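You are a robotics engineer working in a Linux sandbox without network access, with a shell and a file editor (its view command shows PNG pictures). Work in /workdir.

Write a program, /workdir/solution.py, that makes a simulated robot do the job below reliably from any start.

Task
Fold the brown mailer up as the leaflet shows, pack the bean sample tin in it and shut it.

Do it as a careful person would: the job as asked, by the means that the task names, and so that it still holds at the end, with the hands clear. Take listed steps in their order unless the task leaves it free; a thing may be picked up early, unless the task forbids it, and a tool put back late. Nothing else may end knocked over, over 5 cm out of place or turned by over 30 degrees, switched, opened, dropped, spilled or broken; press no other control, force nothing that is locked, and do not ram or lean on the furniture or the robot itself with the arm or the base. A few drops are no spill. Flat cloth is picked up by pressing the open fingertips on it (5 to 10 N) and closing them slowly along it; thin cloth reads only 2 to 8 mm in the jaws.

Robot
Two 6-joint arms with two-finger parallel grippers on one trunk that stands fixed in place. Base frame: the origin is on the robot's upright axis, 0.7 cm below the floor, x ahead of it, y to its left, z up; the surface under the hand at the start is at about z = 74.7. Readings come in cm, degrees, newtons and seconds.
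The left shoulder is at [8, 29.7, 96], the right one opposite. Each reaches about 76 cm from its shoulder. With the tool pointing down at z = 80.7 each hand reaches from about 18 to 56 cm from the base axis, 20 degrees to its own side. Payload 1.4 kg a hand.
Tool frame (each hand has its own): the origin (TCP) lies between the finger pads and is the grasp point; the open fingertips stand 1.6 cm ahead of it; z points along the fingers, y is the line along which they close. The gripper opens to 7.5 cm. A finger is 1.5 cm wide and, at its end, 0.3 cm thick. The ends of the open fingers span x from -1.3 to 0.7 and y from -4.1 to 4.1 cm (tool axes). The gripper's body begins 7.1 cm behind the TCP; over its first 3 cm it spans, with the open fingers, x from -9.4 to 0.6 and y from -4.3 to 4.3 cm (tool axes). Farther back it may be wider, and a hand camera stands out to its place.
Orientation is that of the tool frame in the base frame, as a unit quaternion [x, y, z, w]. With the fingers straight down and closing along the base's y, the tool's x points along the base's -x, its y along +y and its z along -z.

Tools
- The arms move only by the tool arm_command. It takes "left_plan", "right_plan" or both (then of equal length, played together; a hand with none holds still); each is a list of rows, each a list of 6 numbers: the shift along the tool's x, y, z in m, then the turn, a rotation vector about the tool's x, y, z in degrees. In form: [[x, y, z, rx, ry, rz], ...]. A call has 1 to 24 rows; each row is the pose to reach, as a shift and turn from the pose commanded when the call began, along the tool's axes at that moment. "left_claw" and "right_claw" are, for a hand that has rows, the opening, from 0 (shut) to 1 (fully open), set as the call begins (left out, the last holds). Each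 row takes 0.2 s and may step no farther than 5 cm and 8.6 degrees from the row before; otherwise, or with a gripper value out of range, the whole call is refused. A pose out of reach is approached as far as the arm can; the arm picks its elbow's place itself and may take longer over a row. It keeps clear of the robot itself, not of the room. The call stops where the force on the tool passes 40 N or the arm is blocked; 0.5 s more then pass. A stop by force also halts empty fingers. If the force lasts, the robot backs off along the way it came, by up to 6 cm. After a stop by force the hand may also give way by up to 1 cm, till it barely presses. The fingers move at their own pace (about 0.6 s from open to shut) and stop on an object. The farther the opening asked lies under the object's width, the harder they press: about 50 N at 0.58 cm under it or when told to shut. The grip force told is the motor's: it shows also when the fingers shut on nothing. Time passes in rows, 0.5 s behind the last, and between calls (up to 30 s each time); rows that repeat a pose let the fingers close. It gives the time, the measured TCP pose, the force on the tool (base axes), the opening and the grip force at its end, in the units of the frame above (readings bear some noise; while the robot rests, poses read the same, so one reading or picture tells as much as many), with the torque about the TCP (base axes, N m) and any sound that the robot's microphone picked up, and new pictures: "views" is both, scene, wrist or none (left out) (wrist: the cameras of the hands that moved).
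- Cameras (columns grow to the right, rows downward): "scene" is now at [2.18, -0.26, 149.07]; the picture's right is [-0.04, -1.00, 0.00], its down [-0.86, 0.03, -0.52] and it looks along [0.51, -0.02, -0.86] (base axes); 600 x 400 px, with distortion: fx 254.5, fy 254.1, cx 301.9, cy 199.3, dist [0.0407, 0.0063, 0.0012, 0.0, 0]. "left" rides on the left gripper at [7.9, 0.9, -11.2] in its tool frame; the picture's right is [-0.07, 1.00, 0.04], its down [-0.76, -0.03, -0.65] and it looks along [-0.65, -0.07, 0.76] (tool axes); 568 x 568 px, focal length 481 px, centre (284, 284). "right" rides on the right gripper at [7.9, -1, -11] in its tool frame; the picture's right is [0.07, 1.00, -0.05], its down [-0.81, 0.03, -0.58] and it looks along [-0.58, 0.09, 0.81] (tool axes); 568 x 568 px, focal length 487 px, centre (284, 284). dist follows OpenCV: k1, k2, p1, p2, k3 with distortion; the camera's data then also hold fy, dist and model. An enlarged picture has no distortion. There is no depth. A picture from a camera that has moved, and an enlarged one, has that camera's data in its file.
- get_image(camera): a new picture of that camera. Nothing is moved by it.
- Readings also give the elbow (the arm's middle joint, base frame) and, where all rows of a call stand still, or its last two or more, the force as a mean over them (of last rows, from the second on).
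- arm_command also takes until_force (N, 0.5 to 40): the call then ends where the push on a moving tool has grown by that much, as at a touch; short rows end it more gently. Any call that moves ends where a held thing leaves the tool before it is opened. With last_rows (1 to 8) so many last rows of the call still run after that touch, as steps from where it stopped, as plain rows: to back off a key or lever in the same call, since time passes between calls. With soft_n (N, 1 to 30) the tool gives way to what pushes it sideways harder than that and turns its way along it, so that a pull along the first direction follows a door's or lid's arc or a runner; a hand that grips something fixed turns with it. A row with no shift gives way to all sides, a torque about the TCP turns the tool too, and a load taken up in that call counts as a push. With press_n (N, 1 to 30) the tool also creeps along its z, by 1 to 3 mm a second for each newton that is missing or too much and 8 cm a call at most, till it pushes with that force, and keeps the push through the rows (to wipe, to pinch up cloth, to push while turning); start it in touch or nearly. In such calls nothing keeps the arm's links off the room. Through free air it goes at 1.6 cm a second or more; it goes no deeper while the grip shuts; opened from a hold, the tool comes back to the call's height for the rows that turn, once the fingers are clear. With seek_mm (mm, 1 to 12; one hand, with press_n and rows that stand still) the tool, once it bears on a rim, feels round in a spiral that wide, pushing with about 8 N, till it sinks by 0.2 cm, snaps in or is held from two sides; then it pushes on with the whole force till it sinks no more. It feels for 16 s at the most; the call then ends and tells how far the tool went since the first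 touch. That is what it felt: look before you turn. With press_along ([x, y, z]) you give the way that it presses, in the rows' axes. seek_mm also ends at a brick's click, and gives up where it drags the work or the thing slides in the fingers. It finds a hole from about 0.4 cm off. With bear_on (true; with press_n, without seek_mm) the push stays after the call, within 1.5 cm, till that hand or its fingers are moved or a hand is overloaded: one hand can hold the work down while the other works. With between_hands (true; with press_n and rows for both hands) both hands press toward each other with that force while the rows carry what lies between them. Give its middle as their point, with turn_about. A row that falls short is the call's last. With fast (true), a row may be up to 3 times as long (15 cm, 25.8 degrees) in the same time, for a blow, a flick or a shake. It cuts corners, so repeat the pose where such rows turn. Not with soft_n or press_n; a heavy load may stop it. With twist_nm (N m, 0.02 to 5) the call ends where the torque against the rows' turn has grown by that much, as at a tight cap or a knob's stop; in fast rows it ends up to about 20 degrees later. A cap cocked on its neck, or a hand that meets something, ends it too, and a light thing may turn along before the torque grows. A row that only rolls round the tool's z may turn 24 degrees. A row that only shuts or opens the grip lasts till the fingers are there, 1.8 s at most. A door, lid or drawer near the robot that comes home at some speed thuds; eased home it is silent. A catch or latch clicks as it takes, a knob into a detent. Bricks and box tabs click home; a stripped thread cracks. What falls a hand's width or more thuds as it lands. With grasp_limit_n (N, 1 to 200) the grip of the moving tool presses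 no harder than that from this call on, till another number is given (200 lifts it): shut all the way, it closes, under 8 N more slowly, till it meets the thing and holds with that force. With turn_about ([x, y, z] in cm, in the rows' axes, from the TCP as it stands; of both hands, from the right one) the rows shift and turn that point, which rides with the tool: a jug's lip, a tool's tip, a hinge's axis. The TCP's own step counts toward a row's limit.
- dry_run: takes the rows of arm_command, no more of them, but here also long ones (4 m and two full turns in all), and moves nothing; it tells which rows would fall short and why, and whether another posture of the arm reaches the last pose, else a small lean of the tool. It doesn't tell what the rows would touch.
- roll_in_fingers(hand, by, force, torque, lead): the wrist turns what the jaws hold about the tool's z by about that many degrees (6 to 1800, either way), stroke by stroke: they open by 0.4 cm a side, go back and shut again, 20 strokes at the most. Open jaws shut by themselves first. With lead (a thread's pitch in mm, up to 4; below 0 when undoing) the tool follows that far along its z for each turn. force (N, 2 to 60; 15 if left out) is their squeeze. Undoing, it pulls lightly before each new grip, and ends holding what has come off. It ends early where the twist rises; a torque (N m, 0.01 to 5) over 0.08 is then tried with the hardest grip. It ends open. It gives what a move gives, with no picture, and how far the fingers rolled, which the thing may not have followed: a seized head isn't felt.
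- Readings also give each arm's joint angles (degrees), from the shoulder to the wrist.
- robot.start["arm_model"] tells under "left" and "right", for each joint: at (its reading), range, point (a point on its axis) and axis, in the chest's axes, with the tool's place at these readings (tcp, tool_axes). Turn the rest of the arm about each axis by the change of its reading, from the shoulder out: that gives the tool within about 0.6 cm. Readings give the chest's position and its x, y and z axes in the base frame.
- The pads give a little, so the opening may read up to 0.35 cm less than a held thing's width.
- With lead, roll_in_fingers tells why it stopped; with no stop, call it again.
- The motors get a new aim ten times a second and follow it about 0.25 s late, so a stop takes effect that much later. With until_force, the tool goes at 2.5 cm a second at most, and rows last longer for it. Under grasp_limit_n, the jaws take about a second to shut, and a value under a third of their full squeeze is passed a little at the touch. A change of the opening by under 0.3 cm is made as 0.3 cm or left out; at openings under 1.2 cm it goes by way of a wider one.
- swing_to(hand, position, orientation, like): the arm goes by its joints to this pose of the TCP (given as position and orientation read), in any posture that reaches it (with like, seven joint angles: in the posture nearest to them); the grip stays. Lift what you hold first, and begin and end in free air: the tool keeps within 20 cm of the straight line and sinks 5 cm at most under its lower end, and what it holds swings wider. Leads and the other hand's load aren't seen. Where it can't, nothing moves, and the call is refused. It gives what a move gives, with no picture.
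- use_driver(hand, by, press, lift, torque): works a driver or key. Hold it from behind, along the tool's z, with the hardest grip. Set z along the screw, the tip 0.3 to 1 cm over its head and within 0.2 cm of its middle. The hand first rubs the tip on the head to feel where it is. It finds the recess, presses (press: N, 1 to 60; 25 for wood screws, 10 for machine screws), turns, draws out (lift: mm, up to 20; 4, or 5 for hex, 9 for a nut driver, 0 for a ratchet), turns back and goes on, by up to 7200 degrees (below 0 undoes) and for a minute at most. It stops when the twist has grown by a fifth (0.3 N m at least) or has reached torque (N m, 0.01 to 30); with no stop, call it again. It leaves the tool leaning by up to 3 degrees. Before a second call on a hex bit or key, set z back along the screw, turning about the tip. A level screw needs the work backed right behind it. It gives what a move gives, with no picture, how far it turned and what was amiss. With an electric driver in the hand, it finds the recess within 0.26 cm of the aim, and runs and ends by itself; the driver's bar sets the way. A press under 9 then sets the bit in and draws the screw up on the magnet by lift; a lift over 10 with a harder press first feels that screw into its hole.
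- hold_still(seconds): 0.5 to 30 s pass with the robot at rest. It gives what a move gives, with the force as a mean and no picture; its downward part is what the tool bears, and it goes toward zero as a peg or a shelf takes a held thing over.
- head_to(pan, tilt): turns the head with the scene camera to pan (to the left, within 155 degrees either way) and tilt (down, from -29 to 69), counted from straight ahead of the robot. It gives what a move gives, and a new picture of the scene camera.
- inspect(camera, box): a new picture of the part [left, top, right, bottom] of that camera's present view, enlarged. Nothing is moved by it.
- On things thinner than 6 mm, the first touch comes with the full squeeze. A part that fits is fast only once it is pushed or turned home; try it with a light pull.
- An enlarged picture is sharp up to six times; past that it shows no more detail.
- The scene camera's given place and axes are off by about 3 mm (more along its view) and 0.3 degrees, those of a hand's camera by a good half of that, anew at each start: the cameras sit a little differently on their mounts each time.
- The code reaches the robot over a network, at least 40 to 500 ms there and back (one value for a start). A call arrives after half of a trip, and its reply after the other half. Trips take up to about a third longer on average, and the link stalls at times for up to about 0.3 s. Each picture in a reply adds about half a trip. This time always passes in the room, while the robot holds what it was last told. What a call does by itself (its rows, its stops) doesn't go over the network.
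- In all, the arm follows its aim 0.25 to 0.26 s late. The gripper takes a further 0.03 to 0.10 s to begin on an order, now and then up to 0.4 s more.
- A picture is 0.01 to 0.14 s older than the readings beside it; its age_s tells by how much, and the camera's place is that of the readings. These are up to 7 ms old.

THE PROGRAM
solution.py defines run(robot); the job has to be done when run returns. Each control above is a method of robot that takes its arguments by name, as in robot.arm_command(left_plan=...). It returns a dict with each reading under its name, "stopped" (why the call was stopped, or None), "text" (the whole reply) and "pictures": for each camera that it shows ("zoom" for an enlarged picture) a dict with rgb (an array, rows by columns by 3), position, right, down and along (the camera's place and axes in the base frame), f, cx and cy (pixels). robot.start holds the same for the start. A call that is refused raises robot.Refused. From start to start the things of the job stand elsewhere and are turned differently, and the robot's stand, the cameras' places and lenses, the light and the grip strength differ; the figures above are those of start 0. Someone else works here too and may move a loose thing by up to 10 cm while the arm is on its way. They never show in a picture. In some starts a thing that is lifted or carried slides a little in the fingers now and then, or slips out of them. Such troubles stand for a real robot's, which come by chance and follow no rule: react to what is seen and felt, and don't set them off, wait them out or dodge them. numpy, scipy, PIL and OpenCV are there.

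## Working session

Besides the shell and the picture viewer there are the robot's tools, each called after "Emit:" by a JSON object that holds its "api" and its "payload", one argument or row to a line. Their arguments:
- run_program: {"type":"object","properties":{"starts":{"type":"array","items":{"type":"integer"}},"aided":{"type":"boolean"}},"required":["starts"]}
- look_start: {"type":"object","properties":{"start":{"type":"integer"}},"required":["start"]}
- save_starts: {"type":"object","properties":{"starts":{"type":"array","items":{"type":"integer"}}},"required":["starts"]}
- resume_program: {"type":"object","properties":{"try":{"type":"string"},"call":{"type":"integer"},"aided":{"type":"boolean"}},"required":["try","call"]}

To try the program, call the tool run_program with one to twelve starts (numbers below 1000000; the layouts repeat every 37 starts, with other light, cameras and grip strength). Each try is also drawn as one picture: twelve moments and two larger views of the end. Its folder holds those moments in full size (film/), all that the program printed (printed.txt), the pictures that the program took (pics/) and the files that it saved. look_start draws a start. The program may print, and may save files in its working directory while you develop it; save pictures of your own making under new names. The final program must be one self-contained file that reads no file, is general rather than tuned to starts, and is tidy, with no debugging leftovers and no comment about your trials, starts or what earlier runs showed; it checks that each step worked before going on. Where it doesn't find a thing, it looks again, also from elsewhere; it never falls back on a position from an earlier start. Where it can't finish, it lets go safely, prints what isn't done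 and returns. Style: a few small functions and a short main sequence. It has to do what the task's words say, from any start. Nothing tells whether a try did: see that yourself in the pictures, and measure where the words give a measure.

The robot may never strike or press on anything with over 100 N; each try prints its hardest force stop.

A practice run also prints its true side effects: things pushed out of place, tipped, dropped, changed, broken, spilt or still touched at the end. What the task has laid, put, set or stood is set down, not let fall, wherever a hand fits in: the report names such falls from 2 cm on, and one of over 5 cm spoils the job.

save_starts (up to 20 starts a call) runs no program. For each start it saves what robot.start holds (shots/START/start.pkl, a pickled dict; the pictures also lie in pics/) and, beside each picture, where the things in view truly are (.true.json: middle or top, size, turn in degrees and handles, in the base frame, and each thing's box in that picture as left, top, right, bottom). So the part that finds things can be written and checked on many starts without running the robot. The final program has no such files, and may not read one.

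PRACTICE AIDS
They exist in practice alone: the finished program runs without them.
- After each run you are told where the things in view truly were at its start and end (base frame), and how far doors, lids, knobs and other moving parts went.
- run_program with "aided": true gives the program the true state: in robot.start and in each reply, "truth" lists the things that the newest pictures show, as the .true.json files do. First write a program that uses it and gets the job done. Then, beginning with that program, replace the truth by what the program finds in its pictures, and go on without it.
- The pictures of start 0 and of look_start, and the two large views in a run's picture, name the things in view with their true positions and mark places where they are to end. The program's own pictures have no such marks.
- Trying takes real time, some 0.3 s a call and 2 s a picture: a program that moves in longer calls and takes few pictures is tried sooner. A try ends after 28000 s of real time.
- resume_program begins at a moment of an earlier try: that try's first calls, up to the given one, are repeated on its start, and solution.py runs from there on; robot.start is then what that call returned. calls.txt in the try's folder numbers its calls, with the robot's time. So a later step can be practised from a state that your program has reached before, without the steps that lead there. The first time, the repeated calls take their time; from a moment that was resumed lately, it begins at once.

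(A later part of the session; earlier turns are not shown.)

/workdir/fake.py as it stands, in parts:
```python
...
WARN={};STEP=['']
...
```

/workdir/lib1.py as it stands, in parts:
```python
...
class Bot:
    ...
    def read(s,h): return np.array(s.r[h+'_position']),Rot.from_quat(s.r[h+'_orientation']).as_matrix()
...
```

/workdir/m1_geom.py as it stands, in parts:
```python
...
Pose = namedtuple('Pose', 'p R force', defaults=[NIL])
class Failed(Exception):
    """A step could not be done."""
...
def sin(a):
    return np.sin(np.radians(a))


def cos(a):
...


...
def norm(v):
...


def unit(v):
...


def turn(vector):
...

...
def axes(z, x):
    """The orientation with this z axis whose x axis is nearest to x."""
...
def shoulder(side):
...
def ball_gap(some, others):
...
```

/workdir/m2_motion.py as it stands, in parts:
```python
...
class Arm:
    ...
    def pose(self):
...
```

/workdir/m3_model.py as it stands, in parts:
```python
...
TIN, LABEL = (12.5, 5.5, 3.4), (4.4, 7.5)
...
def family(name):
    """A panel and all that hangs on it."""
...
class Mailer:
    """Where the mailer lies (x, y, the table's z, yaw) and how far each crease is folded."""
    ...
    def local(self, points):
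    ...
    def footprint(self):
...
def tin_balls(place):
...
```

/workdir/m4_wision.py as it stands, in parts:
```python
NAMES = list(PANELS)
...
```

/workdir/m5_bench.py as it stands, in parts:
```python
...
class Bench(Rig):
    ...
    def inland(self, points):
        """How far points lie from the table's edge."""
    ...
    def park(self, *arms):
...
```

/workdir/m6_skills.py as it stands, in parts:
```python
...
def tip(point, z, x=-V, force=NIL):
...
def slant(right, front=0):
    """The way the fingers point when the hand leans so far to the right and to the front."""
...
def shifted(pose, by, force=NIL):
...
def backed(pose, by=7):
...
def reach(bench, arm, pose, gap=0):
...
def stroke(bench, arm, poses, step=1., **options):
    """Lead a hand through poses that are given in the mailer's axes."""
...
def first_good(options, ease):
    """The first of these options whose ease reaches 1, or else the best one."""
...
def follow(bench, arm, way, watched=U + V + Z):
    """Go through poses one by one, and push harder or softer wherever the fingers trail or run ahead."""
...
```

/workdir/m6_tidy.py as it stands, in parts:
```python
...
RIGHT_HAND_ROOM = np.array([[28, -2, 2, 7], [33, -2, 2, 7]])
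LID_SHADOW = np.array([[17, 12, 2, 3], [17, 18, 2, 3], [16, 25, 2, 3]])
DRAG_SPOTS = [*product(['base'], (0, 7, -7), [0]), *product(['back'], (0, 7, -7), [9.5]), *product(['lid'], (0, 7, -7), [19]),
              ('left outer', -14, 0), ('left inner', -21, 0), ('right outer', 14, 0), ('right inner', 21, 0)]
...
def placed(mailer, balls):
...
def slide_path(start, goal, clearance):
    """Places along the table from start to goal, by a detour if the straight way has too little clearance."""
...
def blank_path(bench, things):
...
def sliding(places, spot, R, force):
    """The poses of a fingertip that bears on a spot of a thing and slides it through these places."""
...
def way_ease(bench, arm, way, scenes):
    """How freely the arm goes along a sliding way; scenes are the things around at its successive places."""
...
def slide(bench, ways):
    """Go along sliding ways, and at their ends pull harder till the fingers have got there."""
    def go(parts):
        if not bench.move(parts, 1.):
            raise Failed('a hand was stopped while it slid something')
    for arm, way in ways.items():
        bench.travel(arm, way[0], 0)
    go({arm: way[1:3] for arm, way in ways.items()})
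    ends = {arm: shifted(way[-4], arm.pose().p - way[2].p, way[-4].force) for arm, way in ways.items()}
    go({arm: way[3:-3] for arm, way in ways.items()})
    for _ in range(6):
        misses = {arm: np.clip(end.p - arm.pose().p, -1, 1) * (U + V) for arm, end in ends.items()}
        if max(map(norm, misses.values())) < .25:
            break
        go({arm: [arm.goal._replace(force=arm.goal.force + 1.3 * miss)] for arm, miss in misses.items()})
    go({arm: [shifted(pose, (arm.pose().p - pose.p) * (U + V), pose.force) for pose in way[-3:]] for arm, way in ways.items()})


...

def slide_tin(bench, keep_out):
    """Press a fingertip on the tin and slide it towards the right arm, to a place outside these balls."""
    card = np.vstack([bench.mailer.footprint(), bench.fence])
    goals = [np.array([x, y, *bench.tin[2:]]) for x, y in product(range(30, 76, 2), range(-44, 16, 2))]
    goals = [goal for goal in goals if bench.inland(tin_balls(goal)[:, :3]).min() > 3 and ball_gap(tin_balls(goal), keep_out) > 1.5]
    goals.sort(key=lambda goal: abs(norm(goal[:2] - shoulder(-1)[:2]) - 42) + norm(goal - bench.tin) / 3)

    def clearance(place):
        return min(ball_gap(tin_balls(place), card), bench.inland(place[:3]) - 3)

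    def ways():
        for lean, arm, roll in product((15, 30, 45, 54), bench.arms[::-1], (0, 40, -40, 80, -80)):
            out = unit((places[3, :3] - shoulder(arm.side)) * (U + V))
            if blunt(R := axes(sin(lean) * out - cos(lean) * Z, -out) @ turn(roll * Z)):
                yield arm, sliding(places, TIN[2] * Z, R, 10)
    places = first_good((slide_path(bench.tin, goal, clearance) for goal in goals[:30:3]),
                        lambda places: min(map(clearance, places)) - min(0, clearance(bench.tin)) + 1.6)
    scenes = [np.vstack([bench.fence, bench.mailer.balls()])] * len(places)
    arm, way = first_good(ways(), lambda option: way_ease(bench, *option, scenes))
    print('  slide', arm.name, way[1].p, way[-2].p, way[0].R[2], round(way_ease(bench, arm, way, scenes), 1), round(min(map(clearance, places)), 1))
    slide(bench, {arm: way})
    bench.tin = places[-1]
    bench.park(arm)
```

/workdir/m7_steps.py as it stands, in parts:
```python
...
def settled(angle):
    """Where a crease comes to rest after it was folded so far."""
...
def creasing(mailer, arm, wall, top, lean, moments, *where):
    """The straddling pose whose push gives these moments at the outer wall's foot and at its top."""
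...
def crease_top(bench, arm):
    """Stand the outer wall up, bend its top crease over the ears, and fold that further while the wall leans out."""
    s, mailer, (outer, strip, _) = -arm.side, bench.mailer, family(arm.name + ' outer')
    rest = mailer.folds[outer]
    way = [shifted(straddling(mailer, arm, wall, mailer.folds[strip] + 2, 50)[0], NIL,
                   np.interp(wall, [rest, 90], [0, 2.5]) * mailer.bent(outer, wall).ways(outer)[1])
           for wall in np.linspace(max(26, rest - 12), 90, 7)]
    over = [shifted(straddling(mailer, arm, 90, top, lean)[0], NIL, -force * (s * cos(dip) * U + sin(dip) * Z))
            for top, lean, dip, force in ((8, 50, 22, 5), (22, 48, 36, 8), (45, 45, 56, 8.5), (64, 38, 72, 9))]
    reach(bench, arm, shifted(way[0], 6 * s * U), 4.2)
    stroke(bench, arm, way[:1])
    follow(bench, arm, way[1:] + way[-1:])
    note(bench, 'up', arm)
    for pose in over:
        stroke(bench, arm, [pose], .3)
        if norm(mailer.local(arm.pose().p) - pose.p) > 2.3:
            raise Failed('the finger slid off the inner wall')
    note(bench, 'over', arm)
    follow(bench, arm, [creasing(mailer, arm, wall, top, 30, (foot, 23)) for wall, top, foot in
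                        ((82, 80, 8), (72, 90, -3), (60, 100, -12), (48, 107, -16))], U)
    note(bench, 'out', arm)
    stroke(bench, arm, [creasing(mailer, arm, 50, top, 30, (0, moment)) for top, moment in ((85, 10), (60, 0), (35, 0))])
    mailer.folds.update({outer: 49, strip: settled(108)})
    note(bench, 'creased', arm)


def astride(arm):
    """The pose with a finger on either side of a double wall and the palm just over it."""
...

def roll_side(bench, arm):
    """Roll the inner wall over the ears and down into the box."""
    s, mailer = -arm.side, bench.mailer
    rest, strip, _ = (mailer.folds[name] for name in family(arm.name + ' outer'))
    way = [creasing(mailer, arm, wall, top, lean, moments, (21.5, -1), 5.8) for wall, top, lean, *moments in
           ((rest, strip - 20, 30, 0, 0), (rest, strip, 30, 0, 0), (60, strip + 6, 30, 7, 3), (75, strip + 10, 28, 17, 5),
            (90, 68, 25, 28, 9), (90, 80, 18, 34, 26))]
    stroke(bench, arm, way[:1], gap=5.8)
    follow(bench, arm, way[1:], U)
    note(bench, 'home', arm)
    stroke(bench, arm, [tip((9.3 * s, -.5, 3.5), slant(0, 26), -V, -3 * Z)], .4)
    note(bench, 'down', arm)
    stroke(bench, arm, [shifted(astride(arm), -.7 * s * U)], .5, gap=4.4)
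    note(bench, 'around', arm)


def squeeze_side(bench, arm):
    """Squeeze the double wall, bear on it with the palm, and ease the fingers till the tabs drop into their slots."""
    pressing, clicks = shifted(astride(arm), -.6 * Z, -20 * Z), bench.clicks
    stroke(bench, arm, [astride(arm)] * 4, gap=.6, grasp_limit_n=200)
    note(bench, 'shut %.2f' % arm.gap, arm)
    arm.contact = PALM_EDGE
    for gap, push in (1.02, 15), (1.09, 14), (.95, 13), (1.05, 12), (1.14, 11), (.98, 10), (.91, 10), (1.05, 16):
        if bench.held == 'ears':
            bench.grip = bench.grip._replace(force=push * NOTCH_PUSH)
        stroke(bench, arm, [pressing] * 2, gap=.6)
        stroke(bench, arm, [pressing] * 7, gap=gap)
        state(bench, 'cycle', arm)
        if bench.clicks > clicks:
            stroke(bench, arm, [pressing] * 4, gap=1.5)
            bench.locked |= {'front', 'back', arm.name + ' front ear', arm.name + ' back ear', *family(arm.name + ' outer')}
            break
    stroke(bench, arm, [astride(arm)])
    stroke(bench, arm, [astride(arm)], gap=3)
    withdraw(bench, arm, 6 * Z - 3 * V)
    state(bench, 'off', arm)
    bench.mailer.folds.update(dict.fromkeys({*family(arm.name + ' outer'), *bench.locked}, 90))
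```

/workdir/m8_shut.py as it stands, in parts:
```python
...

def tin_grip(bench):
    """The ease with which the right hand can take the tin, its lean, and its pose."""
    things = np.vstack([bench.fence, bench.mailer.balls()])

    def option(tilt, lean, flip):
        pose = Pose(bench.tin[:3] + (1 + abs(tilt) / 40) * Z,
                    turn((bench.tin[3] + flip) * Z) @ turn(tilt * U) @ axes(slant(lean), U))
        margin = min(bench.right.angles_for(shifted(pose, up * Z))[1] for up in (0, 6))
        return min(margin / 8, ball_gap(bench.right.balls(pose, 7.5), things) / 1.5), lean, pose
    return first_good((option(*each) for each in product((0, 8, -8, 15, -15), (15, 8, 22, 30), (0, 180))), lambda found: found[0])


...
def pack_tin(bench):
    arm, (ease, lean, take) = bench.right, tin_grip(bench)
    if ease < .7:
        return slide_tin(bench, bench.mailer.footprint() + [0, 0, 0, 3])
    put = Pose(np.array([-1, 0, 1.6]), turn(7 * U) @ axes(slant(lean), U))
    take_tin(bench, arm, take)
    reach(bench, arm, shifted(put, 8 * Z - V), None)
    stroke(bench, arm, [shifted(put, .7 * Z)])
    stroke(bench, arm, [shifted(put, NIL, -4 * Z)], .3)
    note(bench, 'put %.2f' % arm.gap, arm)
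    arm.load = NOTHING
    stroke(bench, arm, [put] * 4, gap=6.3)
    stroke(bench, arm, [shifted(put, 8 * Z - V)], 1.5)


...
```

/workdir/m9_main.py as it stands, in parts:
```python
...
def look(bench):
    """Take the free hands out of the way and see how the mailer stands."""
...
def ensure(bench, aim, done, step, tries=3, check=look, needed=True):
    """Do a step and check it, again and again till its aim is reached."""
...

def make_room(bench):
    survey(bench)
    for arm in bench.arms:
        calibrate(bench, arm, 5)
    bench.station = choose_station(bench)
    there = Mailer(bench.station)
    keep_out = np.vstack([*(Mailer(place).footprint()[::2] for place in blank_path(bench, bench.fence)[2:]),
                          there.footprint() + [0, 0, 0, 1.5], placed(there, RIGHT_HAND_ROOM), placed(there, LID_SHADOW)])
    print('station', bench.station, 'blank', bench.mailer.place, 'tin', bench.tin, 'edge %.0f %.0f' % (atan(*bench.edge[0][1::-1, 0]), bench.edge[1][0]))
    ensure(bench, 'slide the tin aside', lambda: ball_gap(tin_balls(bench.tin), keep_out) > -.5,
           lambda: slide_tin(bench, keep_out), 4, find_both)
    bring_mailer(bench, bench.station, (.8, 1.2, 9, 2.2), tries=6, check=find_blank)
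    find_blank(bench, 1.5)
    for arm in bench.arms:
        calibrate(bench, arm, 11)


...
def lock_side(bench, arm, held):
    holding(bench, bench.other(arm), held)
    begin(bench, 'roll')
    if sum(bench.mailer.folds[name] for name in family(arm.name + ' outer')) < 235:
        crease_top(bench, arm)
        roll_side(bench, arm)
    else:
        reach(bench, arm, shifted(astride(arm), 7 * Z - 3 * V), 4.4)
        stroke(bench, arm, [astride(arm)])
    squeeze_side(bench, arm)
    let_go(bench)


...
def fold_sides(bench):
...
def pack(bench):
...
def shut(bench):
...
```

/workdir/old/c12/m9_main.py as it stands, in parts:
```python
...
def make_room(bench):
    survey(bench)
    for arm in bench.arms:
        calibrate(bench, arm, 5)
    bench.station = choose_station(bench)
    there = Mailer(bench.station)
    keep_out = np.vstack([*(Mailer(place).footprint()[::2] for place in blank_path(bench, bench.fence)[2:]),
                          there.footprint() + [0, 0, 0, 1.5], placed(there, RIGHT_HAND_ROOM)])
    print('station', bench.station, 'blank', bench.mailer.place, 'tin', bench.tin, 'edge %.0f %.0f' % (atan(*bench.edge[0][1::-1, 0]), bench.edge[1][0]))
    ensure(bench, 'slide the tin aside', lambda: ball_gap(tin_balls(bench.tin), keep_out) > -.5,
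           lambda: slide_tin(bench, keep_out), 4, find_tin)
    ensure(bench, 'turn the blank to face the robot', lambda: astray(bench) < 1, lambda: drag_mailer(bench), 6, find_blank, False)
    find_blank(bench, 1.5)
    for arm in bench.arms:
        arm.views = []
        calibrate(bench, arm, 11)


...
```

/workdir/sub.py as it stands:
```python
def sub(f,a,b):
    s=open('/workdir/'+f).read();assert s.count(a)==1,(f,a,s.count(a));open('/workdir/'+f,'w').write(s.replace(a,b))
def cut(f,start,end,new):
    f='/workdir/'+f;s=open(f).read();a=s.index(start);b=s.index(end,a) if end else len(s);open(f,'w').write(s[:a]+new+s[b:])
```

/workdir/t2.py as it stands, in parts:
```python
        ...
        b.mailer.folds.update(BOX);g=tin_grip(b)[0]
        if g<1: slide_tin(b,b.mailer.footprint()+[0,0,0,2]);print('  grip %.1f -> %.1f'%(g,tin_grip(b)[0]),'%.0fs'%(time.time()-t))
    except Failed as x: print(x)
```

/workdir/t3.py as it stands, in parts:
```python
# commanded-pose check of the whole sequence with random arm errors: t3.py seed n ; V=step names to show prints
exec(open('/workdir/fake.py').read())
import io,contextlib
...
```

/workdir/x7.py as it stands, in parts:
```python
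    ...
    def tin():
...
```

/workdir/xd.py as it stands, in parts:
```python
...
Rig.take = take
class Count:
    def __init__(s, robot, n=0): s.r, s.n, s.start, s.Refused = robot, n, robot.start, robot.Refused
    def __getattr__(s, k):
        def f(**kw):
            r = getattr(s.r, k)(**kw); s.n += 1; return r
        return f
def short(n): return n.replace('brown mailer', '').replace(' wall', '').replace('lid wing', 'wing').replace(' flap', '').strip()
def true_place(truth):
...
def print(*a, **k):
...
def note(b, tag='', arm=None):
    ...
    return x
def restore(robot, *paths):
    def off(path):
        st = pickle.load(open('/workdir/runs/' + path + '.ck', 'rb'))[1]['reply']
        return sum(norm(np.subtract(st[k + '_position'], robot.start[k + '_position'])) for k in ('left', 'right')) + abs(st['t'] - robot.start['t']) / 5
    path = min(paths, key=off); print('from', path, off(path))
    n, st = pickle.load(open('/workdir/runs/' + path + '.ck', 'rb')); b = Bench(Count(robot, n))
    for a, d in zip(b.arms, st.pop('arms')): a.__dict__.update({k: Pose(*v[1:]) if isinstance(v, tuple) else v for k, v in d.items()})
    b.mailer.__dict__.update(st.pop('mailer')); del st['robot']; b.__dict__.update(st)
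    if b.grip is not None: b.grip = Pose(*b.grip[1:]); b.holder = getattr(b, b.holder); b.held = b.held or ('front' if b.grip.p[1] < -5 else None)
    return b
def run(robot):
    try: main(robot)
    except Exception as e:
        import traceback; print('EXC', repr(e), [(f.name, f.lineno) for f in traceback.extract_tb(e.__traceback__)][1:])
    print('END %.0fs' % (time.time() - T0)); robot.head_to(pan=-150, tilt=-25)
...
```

```bash
cd /workdir && cat > e.py <<'E'
from sub import *
cut('m6_tidy.py','def slide_tin(',None,'''def slide_tin(bench, keep_out):
    """Press a fingertip's side on the tin and slide it towards the right arm and out of these balls, as far as one arm can."""
    card, shadow = np.vstack([bench.mailer.footprint(), bench.fence]), placed(Mailer(bench.station), LID_SHADOW)

    def cost(goal):
        balls, distance = tin_balls(goal), norm(goal[:2] - shoulder(-1)[:2])
        lacks = [2.5 - bench.inland(balls[:, :3]).min(), 1.5 - ball_gap(balls, keep_out), distance - 68, -ball_gap(balls, shadow) / 5]
        return 20 * np.clip(lacks, 0, None).sum() + abs(distance - 42) + norm(goal - bench.tin) / 3

    def clearance(place):
        return min(ball_gap(tin_balls(place), card), bench.inland(place[:3]) - 3)

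    def ways():
        for count, lean, arm, roll in product((11, 8, 6, 4), (15, 30, 45, 58), bench.arms[::-1], (80, -80, 60, -60)):
            out = unit((places[count // 3, :3] - shoulder(arm.side)) * (U + V))
            yield arm, sliding(places[:count], TIN[2] * Z, axes(sin(lean) * out - cos(lean) * Z, -out) @ turn(roll * Z), 6)
    goals = sorted((np.array([x, y, *bench.tin[2:]]) for x, y in product(range(30, 76, 2), range(-44, 6, 2))), key=cost)
    places = first_good((slide_path(bench.tin, goal, clearance) for goal in goals[:12:2]),
                        lambda places: min(map(clearance, places)) - min(0, clearance(bench.tin)) + 1.6)
    scenes = [np.vstack([bench.fence, bench.mailer.balls()])] * len(places)
    arm, way = first_good(ways(), lambda option: way_ease(bench, *option, scenes))
    print('  slide', arm.name, way[1].p, way[-2].p, way[0].R[2], round(way_ease(bench, arm, way, scenes), 1), round(min(map(clearance, places)), 1))
    slide(bench, {arm: way})
    bench.tin[:2] = way[-1].p[:2]
    bench.park(arm)
''')
sub('m6_tidy.py','''    ends = {arm: shifted(way[-4]''','''    if any(abs(arm.pose().p - way[2].p)[2] > 1.4 for arm, way in ways.items()):
        raise Failed('the fingers did not land on what they were to slide')
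    ends = {arm: shifted(way[-4]''')
sub('m9_main.py',', placed(there, RIGHT_HAND_ROOM), placed(there, LID_SHADOW)])',', placed(there, RIGHT_HAND_ROOM)])')
sub('m9_main.py','lambda: slide_tin(bench, keep_out), 4, find_both)','lambda: slide_tin(bench, keep_out), 7, find_both)')
E
python e.py; cat > t6.py <<'E'
exec(open('/workdir/fake.py').read())
src=open('xd.py').read()
exec(src[src.index('class Count'):src.index('def short')]);exec(src[src.index('def restore'):src.index('def run(')])
def load(p):
    class F: start=pickle.load(open('runs/'+p+'.ck','rb'))[1]['reply'];Refused=Exception
    return restore(F,p)
for r in sys.argv[1:]:
    f=min(glob.glob('runs/%s/c*.ck'%r),key=lambda f:int(f.split('/c')[-1][:-3]))
    b=load(f[5:-3]);there=Mailer(b.station);t=time.time()
    keep_out = np.vstack([*(Mailer(place).footprint()[::2] for place in blank_path(b, b.fence)[2:]),there.footprint() + [0, 0, 0, 1.5], placed(there, RIGHT_HAND_ROOM)])
    for k in range(5):
        if ball_gap(tin_balls(b.tin), keep_out) > -.5: break
        slide_tin(b,keep_out)
    b.mailer=there;b.mailer.folds.update({n:90 for n in NAMES if n not in ['base']+family('lid')});b.mailer.folds['lid']=-9
    for k in range(4):
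        if tin_grip(b)[0]>.7: break
        print('pack',end='');slide_tin(b,b.mailer.footprint()+[0,0,0,3])
    print('  grip %.1f'%tin_grip(b)[0],'%.0fs'%(time.time()-t),WARN);WARN.clear()
E
python t6.py 098_start{0,1,2,4,10,12,16} 097_start{5,7}
```

```text
from 098_start0/c52 0.0
  slide right [ 40.4 -21.8  78.2] [ 46.  -44.   78.2] [-0.   0.3 -1. ] 3.0 10.3
  grip 6.3 0s {}
from 098_start1/c49 0.0
  slide right [70.1  0.9 76.7] [ 62.  -18.   76.7] [-0.4  0.7 -0.5] 0.9 3.0
  grip 1.3 1s {}
from 098_start2/c52 0.0
  slide left [63.4 21.9 77.9] [68.  -3.2 77.9] [-0.1  0.7 -0.7] 1.0 0.2
  slide right [68.  -3.2 77.9] [ 70.  -14.   77.9] [-0.1  0.7 -0.7] 1.3 4.9
pack  slide right [ 70.  -14.   77.9] [ 70.  -14.   77.9] [-0.1  0.7 -0.7] 2.4 4.9
pack  slide right [ 70.  -14.   77.9] [ 70.  -14.   77.9] [-0.1  0.7 -0.7] 2.4 4.9
pack  slide right [ 70.  -14.   77.9] [ 70.  -14.   77.9] [-0.1  0.7 -0.7] 2.4 4.9
pack  slide right [ 70.  -14.   77.9] [ 70.  -14.   77.9] [-0.1  0.7 -0.7] 2.4 4.9
  grip -2.0 2s {('', 'LIMlfar'): (0.0, 0)}
from 098_start4/c52 0.0
  slide right [ 58.1 -18.2  77.9] [ 54.  -28.   77.9] [-0.   0.3 -1. ] 3.0 5.3
  grip 2.5 0s {}
from 098_start10/c52 0.0
  slide right [70.5  3.7 77.1] [70.2 -8.1 77.1] [-0.4  0.7 -0.5] 0.9 -0.1
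  slide right [70.2 -8.1 77.1] [ 62.  -20.   77.1] [-0.1  0.7 -0.7] 2.0 0.0
  grip 1.9 1s {}
from 098_start12/c53 0.0
pack  slide right [ 72.2 -33.6  76.8] [ 50.  -22.   76.8] [-0.1  0.7 -0.7] 1.0 4.8
  grip 2.4 0s {}
from 098_start16/c50 0.0
  slide left [66.7 13.6 77.3] [67.6 -5.7 77.3] [-0.1 -0.7 -0.7] 1.3 5.1
  slide right [67.6 -5.7 77.3] [ 68.  -14.   77.3] [-0.1  0.7 -0.7] 1.3 5.1
pack  slide right [ 68.  -14.   77.3] [ 68.  -14.   77.3] [-0.1  0.5 -0.9] 1.0 5.1
pack  slide right [ 68.  -14.   77.3] [ 68.  -14.   77.3] [-0.1  0.5 -0.9] 1.0 5.1
pack  slide right [ 68.  -14.   77.3] [ 68.  -14.   77.3] [-0.1  0.5 -0.9] 1.0 5.1
pack  slide right [ 68.  -14.   77.3] [ 68.  -14.   77.3] [-0.1  0.5 -0.9] 1.0 5.1
  grip -0.3 2s {}
from 097_start5/c49 0.0
  slide right [ 61.4 -13.   77. ] [ 56. -26.  77.] [-0.1  0.5 -0.9] 2.2 6.4
  grip 3.2 0s {}
from 097_start7/c46 0.0
  slide right [ 50.1 -12.4  77.2] [ 54.  -34.   77.2] [-0.   0.3 -1. ] 3.0 2.8
  grip 2.9 0s {}
```

```bash
cd /workdir && cat > e.py <<'E'
from sub import *
cut('m6_tidy.py','def slide_tin(','    def clearance(place):\n        return min(ball_gap(tin_balls(place), card)','''def slide_tin(bench, fitness):
    """Press a fingertip's side on the tin and slide it, as far as one arm can, towards a place whose fitness is 1."""
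    card = np.vstack([bench.mailer.footprint(), bench.fence])

''')
cut('m6_tidy.py','    goals = sorted(','    scenes = [np.vstack([bench.fence, bench.mailer.balls()])]','''    goals = [np.array([x, y, *bench.tin[2:]]) for x, y in product(range(30, 76, 2), range(-44, 6, 2))]
    goals = [goal for goal in goals if bench.inland(tin_balls(goal)[:, :3]).min() > 1.5 and clearance(goal) > 1]
    goals.sort(key=lambda goal: abs(norm(goal[:2] - shoulder(-1)[:2]) - 42) + norm(goal - bench.tin) / 3)
    places = slide_path(bench.tin, first_good(goals, fitness), clearance)
''')
cut('m6_tidy.py','LID_SHADOW =','DRAG_SPOTS','')
sub('m9_main.py','''    ensure(bench, 'slide the tin aside', lambda: ball_gap(tin_balls(bench.tin), keep_out) > -.5,
           lambda: slide_tin(bench, keep_out), 7, find_both)''','''    ensure(bench, 'slide the tin aside', lambda: aside(bench.tin) > -.5, lambda: slide_tin(bench, aside), 7, find_both)''')
sub('m9_main.py','''def make_room(bench):
''','''def make_room(bench):
    def aside(place):
        return ball_gap(tin_balls(place), keep_out)
''')
sub('m8_shut.py','def tin_grip(bench):\n    """The ease with which the right hand can take the tin, its','def tin_grip(bench, place):\n    """The ease with which the right hand can take the tin at this place, its')
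sub('m8_shut.py','''        pose = Pose(bench.tin[:3] + (1 + abs(tilt) / 40) * Z,
                    turn((bench.tin[3] + flip) * Z)''','''        pose = Pose(place[:3] + (1 + abs(tilt) / 40) * Z, turn((place[3] + flip) * Z)''')
sub('m8_shut.py','bench.right, tin_grip(bench)','bench.right, tin_grip(bench, bench.tin)')
sub('m8_shut.py','slide_tin(bench, bench.mailer.footprint() + [0, 0, 0, 3])','slide_tin(bench, lambda place: min(tin_grip(bench, place + [1, y, 0, 0])[0] for y in (-1, 1)))')
sub('t6.py','slide_tin(b,keep_out)','slide_tin(b,lambda p:ball_gap(tin_balls(p),keep_out))')
sub('t6.py','slide_tin(b,b.mailer.footprint()+[0,0,0,3])','pack_tin(b)')
E
python e.py; sed -i 's/tin_grip(b)/tin_grip(b,b.tin)/' t6.py; python t6.py 098_start{0,1,2,4,10,12,16} 097_start{5,7}
```

```text
from 098_start0/c52 0.0
  slide right [ 40.4 -21.8  78.2] [ 46.  -44.   78.2] [-0.   0.3 -1. ] 3.0 10.3
  grip 6.3 0s {}
from 098_start1/c49 0.0
  slide right [70.1  0.9 76.7] [ 60.  -16.   76.7] [-0.4 -0.7 -0.5] 0.9 2.9
  grip 1.1 0s {}
from 098_start2/c52 0.0
  slide left [63.4 21.9 77.9] [66.6 -3.2 77.9] [-0.1  0.7 -0.7] 1.3 0.2
  slide right [66.6 -3.2 77.9] [ 68.  -14.   77.9] [-0.1  0.7 -0.7] 1.3 3.8
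pack  slide right [ 68.  -14.   77.9] [ 63.  -11.   77.9] [-0.1 -0.7 -0.7] 1.0 3.7
  grip 1.9 1s {('', 'LIMlfar'): (1.6, 0)}
from 098_start4/c52 0.0
  slide right [ 58.1 -18.2  77.9] [ 54.  -26.   77.9] [-0.   0.3 -1. ] 3.0 6.6
  grip 1.9 0s {}
from 098_start10/c52 0.0
  slide left [70.5  3.7 77.1] [69.7 -5.8 77.1] [-0.4  0.7 -0.5] 0.9 -0.1
  slide right [69.7 -5.8 77.1] [ 60.  -20.   77.1] [-0.1  0.7 -0.7] 1.3 -0.4
  grip 1.4 1s {}
from 098_start12/c53 0.0
pack  slide right [ 72.2 -33.6  76.8] [ 48.  -20.   76.8] [-0.4  0.6 -0.7] 1.1 3.1
  grip 1.1 0s {}
from 098_start16/c50 0.0
  slide left [66.7 13.6 77.3] [66.2 -5.7 77.3] [-0.1  0.7 -0.7] 1.2 4.1
  slide right [66.2 -5.7 77.3] [ 66.  -14.   77.3] [-0.1  0.7 -0.7] 1.3 4.1
  grip 0.9 1s {('', 'LIMlfar'): (2.3, 0)}
from 097_start5/c49 0.0
  slide right [ 61.4 -13.   77. ] [ 54. -28.  77.] [-0.1  0.5 -0.9] 2.2 6.4
  grip 4.4 0s {}
from 097_start7/c46 0.0
  slide right [ 50.1 -12.4  77.2] [ 54.  -32.   77.2] [-0.   0.3 -1. ] 3.0 2.8
  grip 1.8 0s {}
```

```bash
cd /workdir && for s in 0 3 4 12; do echo "=== $s"; ./ft 098 $s 'hold the ears' ' off ' | grep -v 'plan\|notch'| head -24; done
```

```text
=== 0
## 409 hold the ears 1266s
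 424 alone l tip [-5.7 0 4.2] err [.1 .4 -.2] m26 
 LOOK 12 moved [0 0 0] 
 435 top r tip [1.1 11 17.2] err [.1 0 0] m68 lid=-23 LbackE=104 LfrontE=100 
 LOOK 13 moved [0 0 0] lid=-9 
## 439 roll 1405s
 449 up r tip [12.2 -2 7.5] err [0 0 .1] m42 back=90 Router=90 Rtop=4 
 453 over r tip [9.9 -2.2 5.9] err [-.2 -.2 -.2] m46 Rtop=69 Rinner=15 
 457 out r tip [14.7 -2.2 4.9] err [.2 -.2 .2] m46 Router=53 Rtop=106 Rinner=5 
 458 creased r tip [16.7 -1.9 6.5] err [-.1 .1 0] m47 Router=43 Rtop=62 
 464 home r tip [8.4 -.9 7.7] err [-.8 .1 1.9] m60 Router=86 Rtop=72 
 465 down r tip [10.8 -.9 6.6] err [1.5 -.4 3.1] m69 Router=64 Rtop=56 Rinner=60 RbackE=94 
 >> the left forearm leant on something, up to 7 N
 466 around r tip [8.4 5.9 7] err [-1.4 3.4 5.2] m51 MOVED [2.3 .7 0 8.6] Rtop=80 Rinner=32 RbackE=90 LbackE=101 
 >> the left forearm leant on something, up to 6 N
 467 shut .66 r tip [8.7 6.6 7.1] err [-1.8 4.1 5.3] m50 MOVED [2.3 .7 0 8.6] Router=61 Rtop=77 Rinner=37 
 >> the left forearm leant on something, up to 6 N
 469 cycle .97 92.0 90.5 61.0 76.7 37.1 clicks 0
 471 cycle 1.13 92.0 90.5 61.0 76.7 37.1 clicks 0
 473 cycle .90 92.0 90.4 61.0 76.7 37.1 clicks 0
 475 cycle 1.09 92.0 90.4 61.0 76.7 37.2 clicks 0
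 477 cycle 1.17 92.0 90.4 61.0 76.7 37.2 clicks 0
 479 cycle 1.05 92.0 90.4 61.0 76.7 37.2 clicks 0
 481 cycle .94 92.0 90.4 61.0 76.7 37.2 clicks 0
=== 3
## 394 hold the ears 1242s
 409 alone l tip [-5.4 -.3 4.4] err [.4 .1 0] m17 back=89 
 LOOK 12 moved [0 0 -0] LfrontE=95 
 420 top r tip [1.1 11 17.2] err [.1 -.1 .1] m61 lid=-21 LbackE=104 LfrontE=100 
 LOOK 13 moved [0 0 0] back=90 lid=-8 
## 424 roll 1386s
 434 up r tip [12.1 -2 7.5] err [-.2 0 .1] m40 Router=90 
 438 over r tip [9.7 -2.4 5.8] err [-.4 -.4 -.4] m43 Rtop=68 Rinner=13 
 442 out r tip [16.4 -2.6 3.1] err [1.9 -.6 -1.7] m43 Router=22 Rtop=119 Rinner=6 RbackE=85 
 443 creased r tip [17 -2 6.5] err [.2 0 -0] m45 Router=44 Rtop=61 Rinner=2 
 449 home r tip [10.2 -1 6.6] err [1 0 .8] m54 Router=67 Rtop=95 Rinner=5 RbackE=88 
 450 down r tip [10.8 -.9 6.4] err [1.5 -.4 2.9] m61 Router=65 Rtop=57 Rinner=60 RbackE=94 
 >> the left forearm leant on something, up to 7 N
 451 around r tip [8.5 6.7 6.9] err [-1.3 4.2 5.1] m44 MOVED [2.4 .8 0 11.3] Rtop=78 Rinner=35 RbackE=88 LbackE=99 
 >> the left forearm leant on something, up to 6 N
 452 shut .71 r tip [9.2 7 6.9] err [-1.3 4.5 5.1] m43 MOVED [2.4 .8 0 11.3] 
 >> the left forearm leant on something, up to 4 N
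 454 cycle .99 92.0 89.9 63.1 79.4 33.3 clicks 0
 456 cycle 1.09 92.0 89.9 63.0 80.0 32.6 clicks 0
 458 cycle .95 92.0 89.8 62.9 80.1 32.5 clicks 0
 460 cycle 1.02 92.0 89.8 62.8 80.3 32.3 clicks 0
 462 cycle 1.16 92.0 89.8 62.7 80.4 32.2 clicks 0
 464 cycle 1.02 92.0 89.8 62.6 80.4 32.2 clicks 0
 466 cycle .92 92.0 89.8 62.5 80.4 32.2 clicks 0
=== 4
## 444 hold the ears 1247s
 459 alone l tip [-5.4 -.4 4.5] err [.5 0 0] m24 back=89 RbackE=85 LfrontE=93 
 LOOK 13 moved [0 0 0] 
 470 top r tip [1 11.3 17.3] err [0 .1 .1] m63 lid=-21 LbackE=100 LfrontE=96 
 LOOK 14 moved [0 0 .1] lid=-8 
## 474 roll 1373s
 484 up r tip [12.3 -1.9 7.4] err [0 .1 0] m37 Router=90 RbackE=90 
 488 over r tip [9.9 -2.4 5.9] err [-.2 -.4 -.2] m41 Rtop=68 Rinner=12 
 492 out r tip [16.5 -2.4 3.1] err [2.1 -.4 -1.7] m41 Router=20 Rtop=120 Rinner=6 RbackE=82 
 493 creased r tip [16.7 -2 6.6] err [-.1 0 .1] m41 Router=41 Rtop=64 Rinner=2 RbackE=85 
 499 home r tip [9 -.8 7.4] err [-.2 .2 1.6] m54 Router=77 Rtop=85 RbackE=89 
 500 down r tip [10.6 -.8 6.5] err [1.3 -.3 3] m63 Router=64 Rtop=53 Rinner=64 RbackE=94 
 >> the left forearm leant on something, up to 8 N
 501 around r tip [8 6.6 7] err [-1.8 4.1 5.2] m47 MOVED [2.5 .7 .1 11.1] Rtop=80 Rinner=33 RbackE=90 LbackE=94 
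 >> the left forearm leant on something, up to 7 N
 502 shut .70 r tip [8.5 7.1 7] err [-2 4.6 5.2] m45 MOVED [2.5 .7 .1 11.1] Router=58 Rtop=75 Rinner=40 
 >> the left forearm leant on something, up to 6 N
 504 cycle .99 92.0 88.8 58.4 74.9 40.0 clicks 0
 506 cycle 1.09 92.0 88.8 58.5 74.9 40.0 clicks 0
 508 cycle .90 92.0 88.8 58.5 74.9 40.0 clicks 0
 510 cycle 1.02 92.0 88.8 58.5 75.0 39.9 clicks 0
 512 cycle 1.12 92.0 88.8 58.5 75.1 39.7 clicks 0
 514 cycle 1.02 92.0 88.8 58.5 75.2 39.6 clicks 0
 516 cycle .90 92.0 88.8 58.5 75.3 39.5 clicks 0
=== 12
## 415 hold the ears 1206s
 430 alone l tip [-5.6 -.2 4.2] err [.3 .1 -.2] m21 
 LOOK 12 moved [0 0 .1] 
 441 top r tip [.9 10.8 17.4] err [-.1 0 .2] m63 lid=-22 LbackE=99 LfrontE=95 
 LOOK 13 moved [0 0 0] lid=-8 
## 445 roll 1328s
 455 up r tip [12.2 -2.1 7.5] err [-.1 -.1 .1] m42 Router=90 Rtop=5 
 459 over r tip [10 -2.3 6] err [-.1 -.3 -.2] m45 Rtop=69 Rinner=14 
 463 out r tip [14.2 -2.4 5.1] err [-.3 -.4 .4] m46 Router=56 Rtop=105 Rinner=5 
 464 creased r tip [16.7 -1.8 6.7] err [-.1 .2 .2] m47 Router=51 Rtop=55 Rinner=2 
 470 home r tip [8.4 -1.2 5.8] err [-.8 -.2 0] m57 Router=89 Rtop=75 Rinner=18 
 471 down r tip [8.8 -1.2 3.1] err [-.5 -.7 -.4] m65 front=91 back=88 Rtop=90 Rinner=42 
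 472 around r tip [8.9 1.5 1.6] err [-.9 -1 -.2] m48 Rtop=98 Rinner=48 
 473 shut 1.87 r tip [10 2 1.7] err [-.5 -.5 -.1] m47 Rtop=78 Rinner=91 LfrontE=98 
 475 cycle 1.05 91.2 87.9 90.1 69.3 109.2 clicks 0
 477 cycle 1.13 91.2 87.9 90.1 69.3 109.2 clicks 0
 479 cycle .86 91.2 87.8 90.2 71.8 108.4 clicks 0
 >> heard: click, click
 481 cycle 1.09 91.2 87.9 90.4 90.2 89.3 clicks 2
 485 off 2.96 91.2 88.0 89.6 90.8 88.6 clicks 2
```

```bash
cd /workdir && for s in 0 3 4 12; do echo "=== $s"; T=1 ./ft 098 $s ' over ' ' home ' | head -14| sed 's/ m[0-9]* / /'; done; echo 8;  T=1 ./ft 097 8 ' over ' ' down ' | head -30| sed 's/ m[0-9]* / /'
```

```text
=== 0
 453 over r tip [9.9 -2.2 5.9] err [-.2 -.2 -.2] Rtop=69 Rinner=15 
 454 ~ x[.3 0 0] r tip [10.7 -2.2 5.8] err [-.4 -.2 -.2] Router=86 Rtop=82 
 455 ~ x[.7 0 0] r tip [11.7 -2.2 5.8] err [-.4 -.2 .1] Router=82 Rtop=84 
 456 ~ x[1.2 0 0] r tip [12.7 -2.3 5.6] err [-.6 -.3 .3] Router=72 Rtop=90 Rinner=10 
 457 ~ x[1 0 0] r tip [14.7 -2.2 4.9] err [.2 -.2 .2] Router=53 Rtop=106 Rinner=5 
 457 out r tip [14.7 -2.2 4.9] err [.2 -.2 .2] Router=53 Rtop=106 Rinner=5 
 458 creased r tip [16.7 -1.9 6.5] err [-.1 .1 0] Router=43 Rtop=62 
 460 ~ x[-.1 0 0] r tip [16.6 -.9 7.9] err [.1 .1 .2] 
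 461 ~ x[.1 0 0] r tip [13.5 -.9 8] err [-.3 .1 .4] Router=58 Rtop=71 
 462 ~ x[.8 0 0] r tip [10.5 -1 7.9] err [-.8 0 .7] Router=68 Rtop=78 
 463 ~ x[1.8 0 0] r tip [8.1 -1 8.2] err [-1.1 0 1.8] Router=90 Rtop=67 
 464 ~ x[2.5 0 0] r tip [8.4 -.9 7.7] err [-.8 .1 1.9] Router=86 Rtop=72 
 464 home r tip [8.4 -.9 7.7] err [-.8 .1 1.9] Router=86 Rtop=72 
=== 3
 438 over r tip [9.7 -2.4 5.8] err [-.4 -.4 -.4] Rtop=68 Rinner=13 
 439 ~ x[.4 0 0] r tip [10.6 -2.5 5.5] err [-.4 -.5 -.4] Router=84 Rtop=82 
 440 ~ x[.6 0 0] r tip [11.9 -2.5 5.6] err [-.2 -.5 -.2] Router=74 Rtop=89 Rinner=10 
 441 ~ x[.6 0 0] r tip [13.3 -2.5 5.1] err [0 -.5 -.2] Router=61 Rtop=101 Rinner=7 
 442 ~ x[-.5 0 0] r tip [16.4 -2.6 3.1] err [1.9 -.6 -1.7] Router=22 Rtop=119 Rinner=6 RbackE=85 
 442 out r tip [16.4 -2.6 3.1] err [1.9 -.6 -1.7] Router=22 Rtop=119 Rinner=6 RbackE=85 
 443 creased r tip [17 -2 6.5] err [.2 0 -0] Router=44 Rtop=61 Rinner=2 
 445 ~ x[-.1 0 0] r tip [16.6 -.9 7.8] err [.1 .1 .1] 
 446 ~ x[0 0 0] r tip [13.6 -.9 7.8] err [-.1 .1 .3] Router=59 Rtop=69 
 447 ~ x[.7 0 0] r tip [10.5 -1.1 7.7] err [-.8 -.1 .5] Router=72 Rtop=75 RbackE=88 
 448 ~ x[1.8 0 0] r tip [8.1 -1 7.9] err [-1.2 0 1.5] Router=90 Rtop=68 RbackE=90 
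 449 ~ x[.9 0 0] r tip [10.2 -1 6.6] err [1 0 .8] Router=67 Rtop=95 Rinner=5 RbackE=88 
 449 home r tip [10.2 -1 6.6] err [1 0 .8] Router=67 Rtop=95 Rinner=5 RbackE=88 
=== 4
 488 over r tip [9.9 -2.4 5.9] err [-.2 -.4 -.2] Rtop=68 Rinner=12 
 489 ~ x[.1 0 0] r tip [10.9 -2.4 5.7] err [-.1 -.4 -.3] Router=83 Rtop=84 
 490 ~ x[.1 0 0] r tip [12.1 -2.3 5.7] err [0 -.3 -0] Router=72 Rtop=90 Rinner=10 
 491 ~ x[.2 0 0] r tip [13.2 -2.3 5.3] err [-.1 -.3 -0] Router=61 Rtop=100 Rinner=8 
 492 ~ x[-.8 0 0] r tip [16.5 -2.4 3.1] err [2.1 -.4 -1.7] Router=20 Rtop=120 Rinner=6 RbackE=82 
 492 out r tip [16.5 -2.4 3.1] err [2.1 -.4 -1.7] Router=20 Rtop=120 Rinner=6 RbackE=82 
 493 creased r tip [16.7 -2 6.6] err [-.1 0 .1] Router=41 Rtop=64 Rinner=2 RbackE=85 
 495 ~ x[-.1 0 0] r tip [16.5 -1.1 7.5] err [.1 -.1 -.2] Rtop=67 
 496 ~ x[.1 0 0] r tip [13.5 -1 7.7] err [-.2 0 .1] Router=58 Rtop=73 
 497 ~ x[.8 0 0] r tip [10.5 -.9 7.7] err [-.8 .1 .5] Router=68 Rtop=80 RbackE=88 
 498 ~ x[1.9 0 0] r tip [7.9 -.9 8] err [-1.3 .1 1.7] Router=90 Rtop=70 RbackE=90 
 499 ~ x[2.1 0 0] r tip [9 -.8 7.4] err [-.2 .2 1.6] Router=77 Rtop=85 RbackE=89 
 499 home r tip [9 -.8 7.4] err [-.2 .2 1.6] Router=77 Rtop=85 RbackE=89 
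=== 12
 459 over r tip [10 -2.3 6] err [-.1 -.3 -.2] Rtop=69 Rinner=14 
 460 ~ x[.3 0 0] r tip [10.7 -2.4 5.8] err [-.3 -.4 -.2] Router=86 Rtop=82 Rinner=12 
 461 ~ x[.8 0 0] r tip [11.5 -2.3 5.9] err [-.6 -.3 .1] Router=82 Rtop=84 Rinner=11 
 462 ~ x[1.6 0 0] r tip [12.4 -2.4 5.7] err [-.9 -.4 .4] Router=74 Rtop=90 Rinner=9 
 463 ~ x[1.9 0 0] r tip [14.2 -2.4 5.1] err [-.3 -.4 .4] Router=56 Rtop=105 Rinner=5 
 463 out r tip [14.2 -2.4 5.1] err [-.3 -.4 .4] Router=56 Rtop=105 Rinner=5 
 464 creased r tip [16.7 -1.8 6.7] err [-.1 .2 .2] Router=51 Rtop=55 Rinner=2 
 466 ~ x[0 0 0] r tip [16.5 -.9 7.8] err [0 .1 .1] 
 467 ~ x[.1 0 0] r tip [13.6 -.8 7.8] err [-.2 .2 .3] Router=66 Rtop=62 
 468 ~ x[.8 0 0] r tip [10.5 -.9 7.7] err [-.8 .1 .6] Router=80 Rtop=67 
 469 ~ x[1.6 0 0] r tip [8.4 -1.1 6.9] err [-.8 -.1 .5] Router=90 Rtop=72 
 470 ~ x[2.3 0 0] r tip [8.4 -1.2 5.8] err [-.8 -.2 0] Router=89 Rtop=75 Rinner=18 
 470 home r tip [8.4 -1.2 5.8] err [-.8 -.2 0] Router=89 Rtop=75 Rinner=18 
 542 over l tip [-9.9 -2.3 5.4] err [.2 -.3 -.7] Ltop=79 Linner=11 
8
 543 over r tip [9.8 -2.3 5.8] err [-.3 -.3 -.3] Rtop=68 Rinner=14 
 544 ~ x[.4 0 0] r tip [10.6 -2.3 5.6] err [-.4 -.3 -.4] Router=86 Rtop=82 
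 545 ~ x[.8 0 0] r tip [11.6 -2.3 5.7] err [-.5 -.3 -.1] Router=80 Rtop=85 Rinner=11 
 546 ~ x[1 0 0] r tip [13.1 -2.3 5.3] err [-.2 -.3 0] Router=66 Rtop=99 Rinner=7 
 547 ~ x[1.2 0 0] r tip [14.2 -2.3 4.9] err [-.2 -.3 .2] Router=55 Rtop=106 Rinner=5 
 547 out r tip [14.2 -2.3 4.9] err [-.2 -.3 .2] Router=55 Rtop=106 Rinner=5 
 548 creased r tip [16.8 -1.7 6.6] err [0 .3 .1] Router=51 Rtop=57 Rinner=2 
 550 ~ x[-.1 0 0] r tip [16.6 -.9 7.6] err [.1 .1 -.1] 
 551 ~ x[.2 0 0] r tip [13.4 -.8 7.8] err [-.3 .2 .2] Router=67 Rtop=61 
 552 ~ x[.8 0 0] r tip [10.6 -.9 7.6] err [-.7 .1 .4] Router=78 Rtop=69 
 553 ~ x[1.6 0 0] r tip [8.4 -1.1 6.8] err [-.8 -.1 .4] Router=89 Rtop=72 
 554 ~ x[2.2 0 0] r tip [8.5 -1.2 5.7] err [-.7 -.2 -.1] Router=89 Rtop=77 Rinner=15 
 554 home r tip [8.5 -1.2 5.7] err [-.7 -.2 -.1] Router=89 Rtop=77 Rinner=15 
 555 down r tip [8.7 -1 3.1] err [-.6 -.5 -.4] front=91 back=88 Rtop=98 Rinner=31 
 605 over l tip [-10.1 -2.2 5.4] err [0 -.2 -.7] Ltop=80 Linner=10 
 606 ~ x[-.1 0 0] l tip [-11 -2.5 5.2] err [.1 -.5 -.8] Louter=87 Ltop=96 LbackE=90 LfrontE=89 
 607 ~ x[-.4 0 0] l tip [-11.7 -2.6 5.3] err [.4 -.6 -.4] Louter=85 Ltop=96 Linner=6 LbackE=90 LfrontE=89 
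 608 ~ x[-.9 0 0] l tip [-12.7 -2.7 5.3] err [.6 -.7 .1] Louter=76 Ltop=97 Linner=5 LbackE=88 LfrontE=89 
 609 ~ x[-1.7 0 0] l tip [-13.6 -2.6 5.1] err [.9 -.6 .4] Louter=68 Ltop=102 Linner=2 LbackE=87 LfrontE=89 
 609 out l tip [-13.6 -2.6 5.1] err [.9 -.6 .4] Louter=68 Ltop=102 Linner=2 LbackE=87 LfrontE=89 
 610 creased l tip [-16.7 -2 6.3] err [.1 0 -.2] Louter=51 Ltop=58 
 612 ~ x[.1 0 0] l tip [-16.6 -.9 7.6] err [-.1 .1 -.1] 
 613 ~ x[-.2 0 0] l tip [-13.4 -.9 7.6] err [.3 .1 .1] Louter=66 Ltop=62 
 614 ~ x[-.8 0 0] l tip [-10.6 -.9 7.5] err [.7 .1 .3] Louter=80 Ltop=66 
 615 ~ x[-1.6 0 0] l tip [-8.4 -1.2 6.4] err [.9 -.2 .1] Louter=89 Ltop=76 
 616 ~ x[-1.9 0 0] l tip [-8.9 -1.5 5] err [.3 -.5 -.8] Louter=84 Ltop=94 Linner=10 
 616 home l tip [-8.9 -1.5 5] err [.3 -.5 -.8] Louter=84 Ltop=94 Linner=10 
 617 down l tip [-9 -1.3 2.8] err [.3 -.8 -.7] Louter=88 Ltop=98 Linner=36 
```

```bash
cd /workdir && cat > e.py <<'E'
from sub import *
cut('m7_steps.py','def roll_side(','def squeeze_side','''def roll_side(bench, arm):
    """Stand the outer wall up with one finger, and with the other roll the inner wall over the ears into the box."""
    def rolling(height, lean, inward, down):
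        return tip(((11 - 2.9 * cos(lean)) * s, -1, height + 2.9 * sin(lean)), slant(lean * s, 24), -V, (-inward * s, 0, -down))
    s, mailer = -arm.side, bench.mailer
    rest, strip, _ = (mailer.folds[name] for name in family(arm.name + ' outer'))
    way = [creasing(mailer, arm, wall, top, lean, moments, (21.3, -1), 5.8) for wall, top, lean, *moments in
           ((rest, strip - 25, 40, 0, 0), (rest, strip, 48, 0, 0), (60, strip + 6, 52, 9, 4), (75, strip + 10, 52, 19, 5))]
    if norm(mailer.local(arm.pose().p) - way[0].p) > 5:
        reach(bench, arm, backed(way[0], 4), 5.8)
    stroke(bench, arm, way[:1], gap=5.8)
    follow(bench, arm, way[1:], U)
    push_through(bench, arm, [rolling(4.1, 46, 4.5, 0), rolling(4.6, 33, 3, 3), rolling(4.9, 18, 1.5, 6)], 1.5)
    push_through(bench, arm, [tip((9.2 * s, -.5, 3.5), slant(0, 26), -V, -3 * Z)], 2)
    stroke(bench, arm, [shifted(astride(arm), -.7 * s * U)], .5, gap=4.4)
    note(bench, 'around', arm)


''')
sub('m7_steps.py','''    for pose in over:
        stroke(bench, arm, [pose], .3)
        if norm(mailer.local(arm.pose().p) - pose.p) > 2.3:
            raise Failed('the finger slid off the inner wall')
    note(bench, 'over', arm)
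''','''    push_through(bench, arm, over, 2.3)
''')
sub('m7_steps.py','{outer: 49, strip: settled(108)}','{outer: 47, strip: settled(112)}')
open('m6_skills.py','a').write('''

def push_through(bench, arm, way, slack):
    """Go slowly through poses at which the fingers bear on the card, and see that they get to each."""
    for pose in way:
        stroke(bench, arm, [pose], .35)
        note(bench, 'push', arm)
        if norm(bench.mailer.local(arm.pose().p) - pose.p) > slack:
            raise Failed(f'the {arm.name} fingers slid off the card')
''')
sub('m9_main.py','''        crease_top(bench, arm)
        roll_side''','''        if bench.mailer.folds[arm.name + ' top'] < 42:
            crease_top(bench, arm)
        roll_side''')
E
python e.py; cat > x7.py <<'E'
def main(robot):
    b=restore(robot,'098_start0/c439','098_start3/c424','098_start4/c474');L,R=b.arms
    lock_side(b,R,'ears');look(b)
    fold_sides(b);pack(b);shut(b)
E
./mk x7.py; ./ft 098 12 'pack the tin' | grep -v plan | tail -32
```

```text
## 590 pack the tin 1730s
 tin [52.9 -24.1 73.4 8.1] [52.8 -24.2 73.4 8]
 601 put 5.46 r tip [-.8 -.4 1.7] err [.2 -.4 .1] m48 
 LOOK 20 moved [0 0 .2] 
## 609 right wing 1767s
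 hold [-4 -.5] [.2 .4 -.9] [.1 -.9 -.4] -20 1.0
 631 top r tip [5.8 7 12.4] err [.2 .3 .2] m38 back=87 Rwing=168 
 LOOK 21 moved [0 0 -.4] back=89 lid=-4 Rwing=92 
## 638 left wing 1853s
 hold [4 -.5] [-.2 .4 -.9] [.4 -.8 -.5] -20 .9
 658 top l tip [-5.9 6.5 12.1] err [-.2 .1 -.1] m31 back=88 lid=-7 Lwing=163 
 LOOK 22 moved [0 0 .4] back=89 lid=-2 Lwing=90 
## 666 tuck 1945s
## 666 hold the ridge 1945s
 669 ridge l tip [-10.2 1.1 6] err [-.1 -.4 -.5] m60 Ltop=95 Linner=86 
 LOOK 23 moved [0 0 -.1] 
 675 pinched .20 r tip [6.8 7.1 22.3] err [0 0 .1] m10 
 LIMIT right [12.4 41 133.2 -87.6 24.2 -87.7]
 677 top r tip [6.9 6.1 19.3] err [.1 .1 0] m3 back=87 lid=-6 tuck=97 
 LOOK 24 moved [0 0 0] back=89 lid=-1 tuck=49 
## 683 lid 2014s
 696 top r tip [0 -8 6.2] err [0 .2 .1] m61 back=91 lid=62 tuck=92 
 LOOK 25 moved [0 0 -.1] back=90 lid=26 tuck=51 
## 700 lid 2080s
 710 top r tip [.6 -8 6] err [0 .1 -0] m47 back=91 lid=77 tuck=74 
 LOOK 26 moved [0 0 0] back=90 lid=44 tuck=51 
## 714 tuck 2141s
 725 in r tip [-3.1 -5.4 5.6] err [.4 .8 .3] m55 back=89 lid=68 tuck=113 
 LOOK 27 moved [0 0 0] lid=43 tuck=65 
## 730 tuck 2207s
 741 in r tip [-3.1 -5.3 5.6] err [.4 .8 .3] m55 tuck=70 
 LOOK 28 moved [0 0 0] tuck=65 
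```

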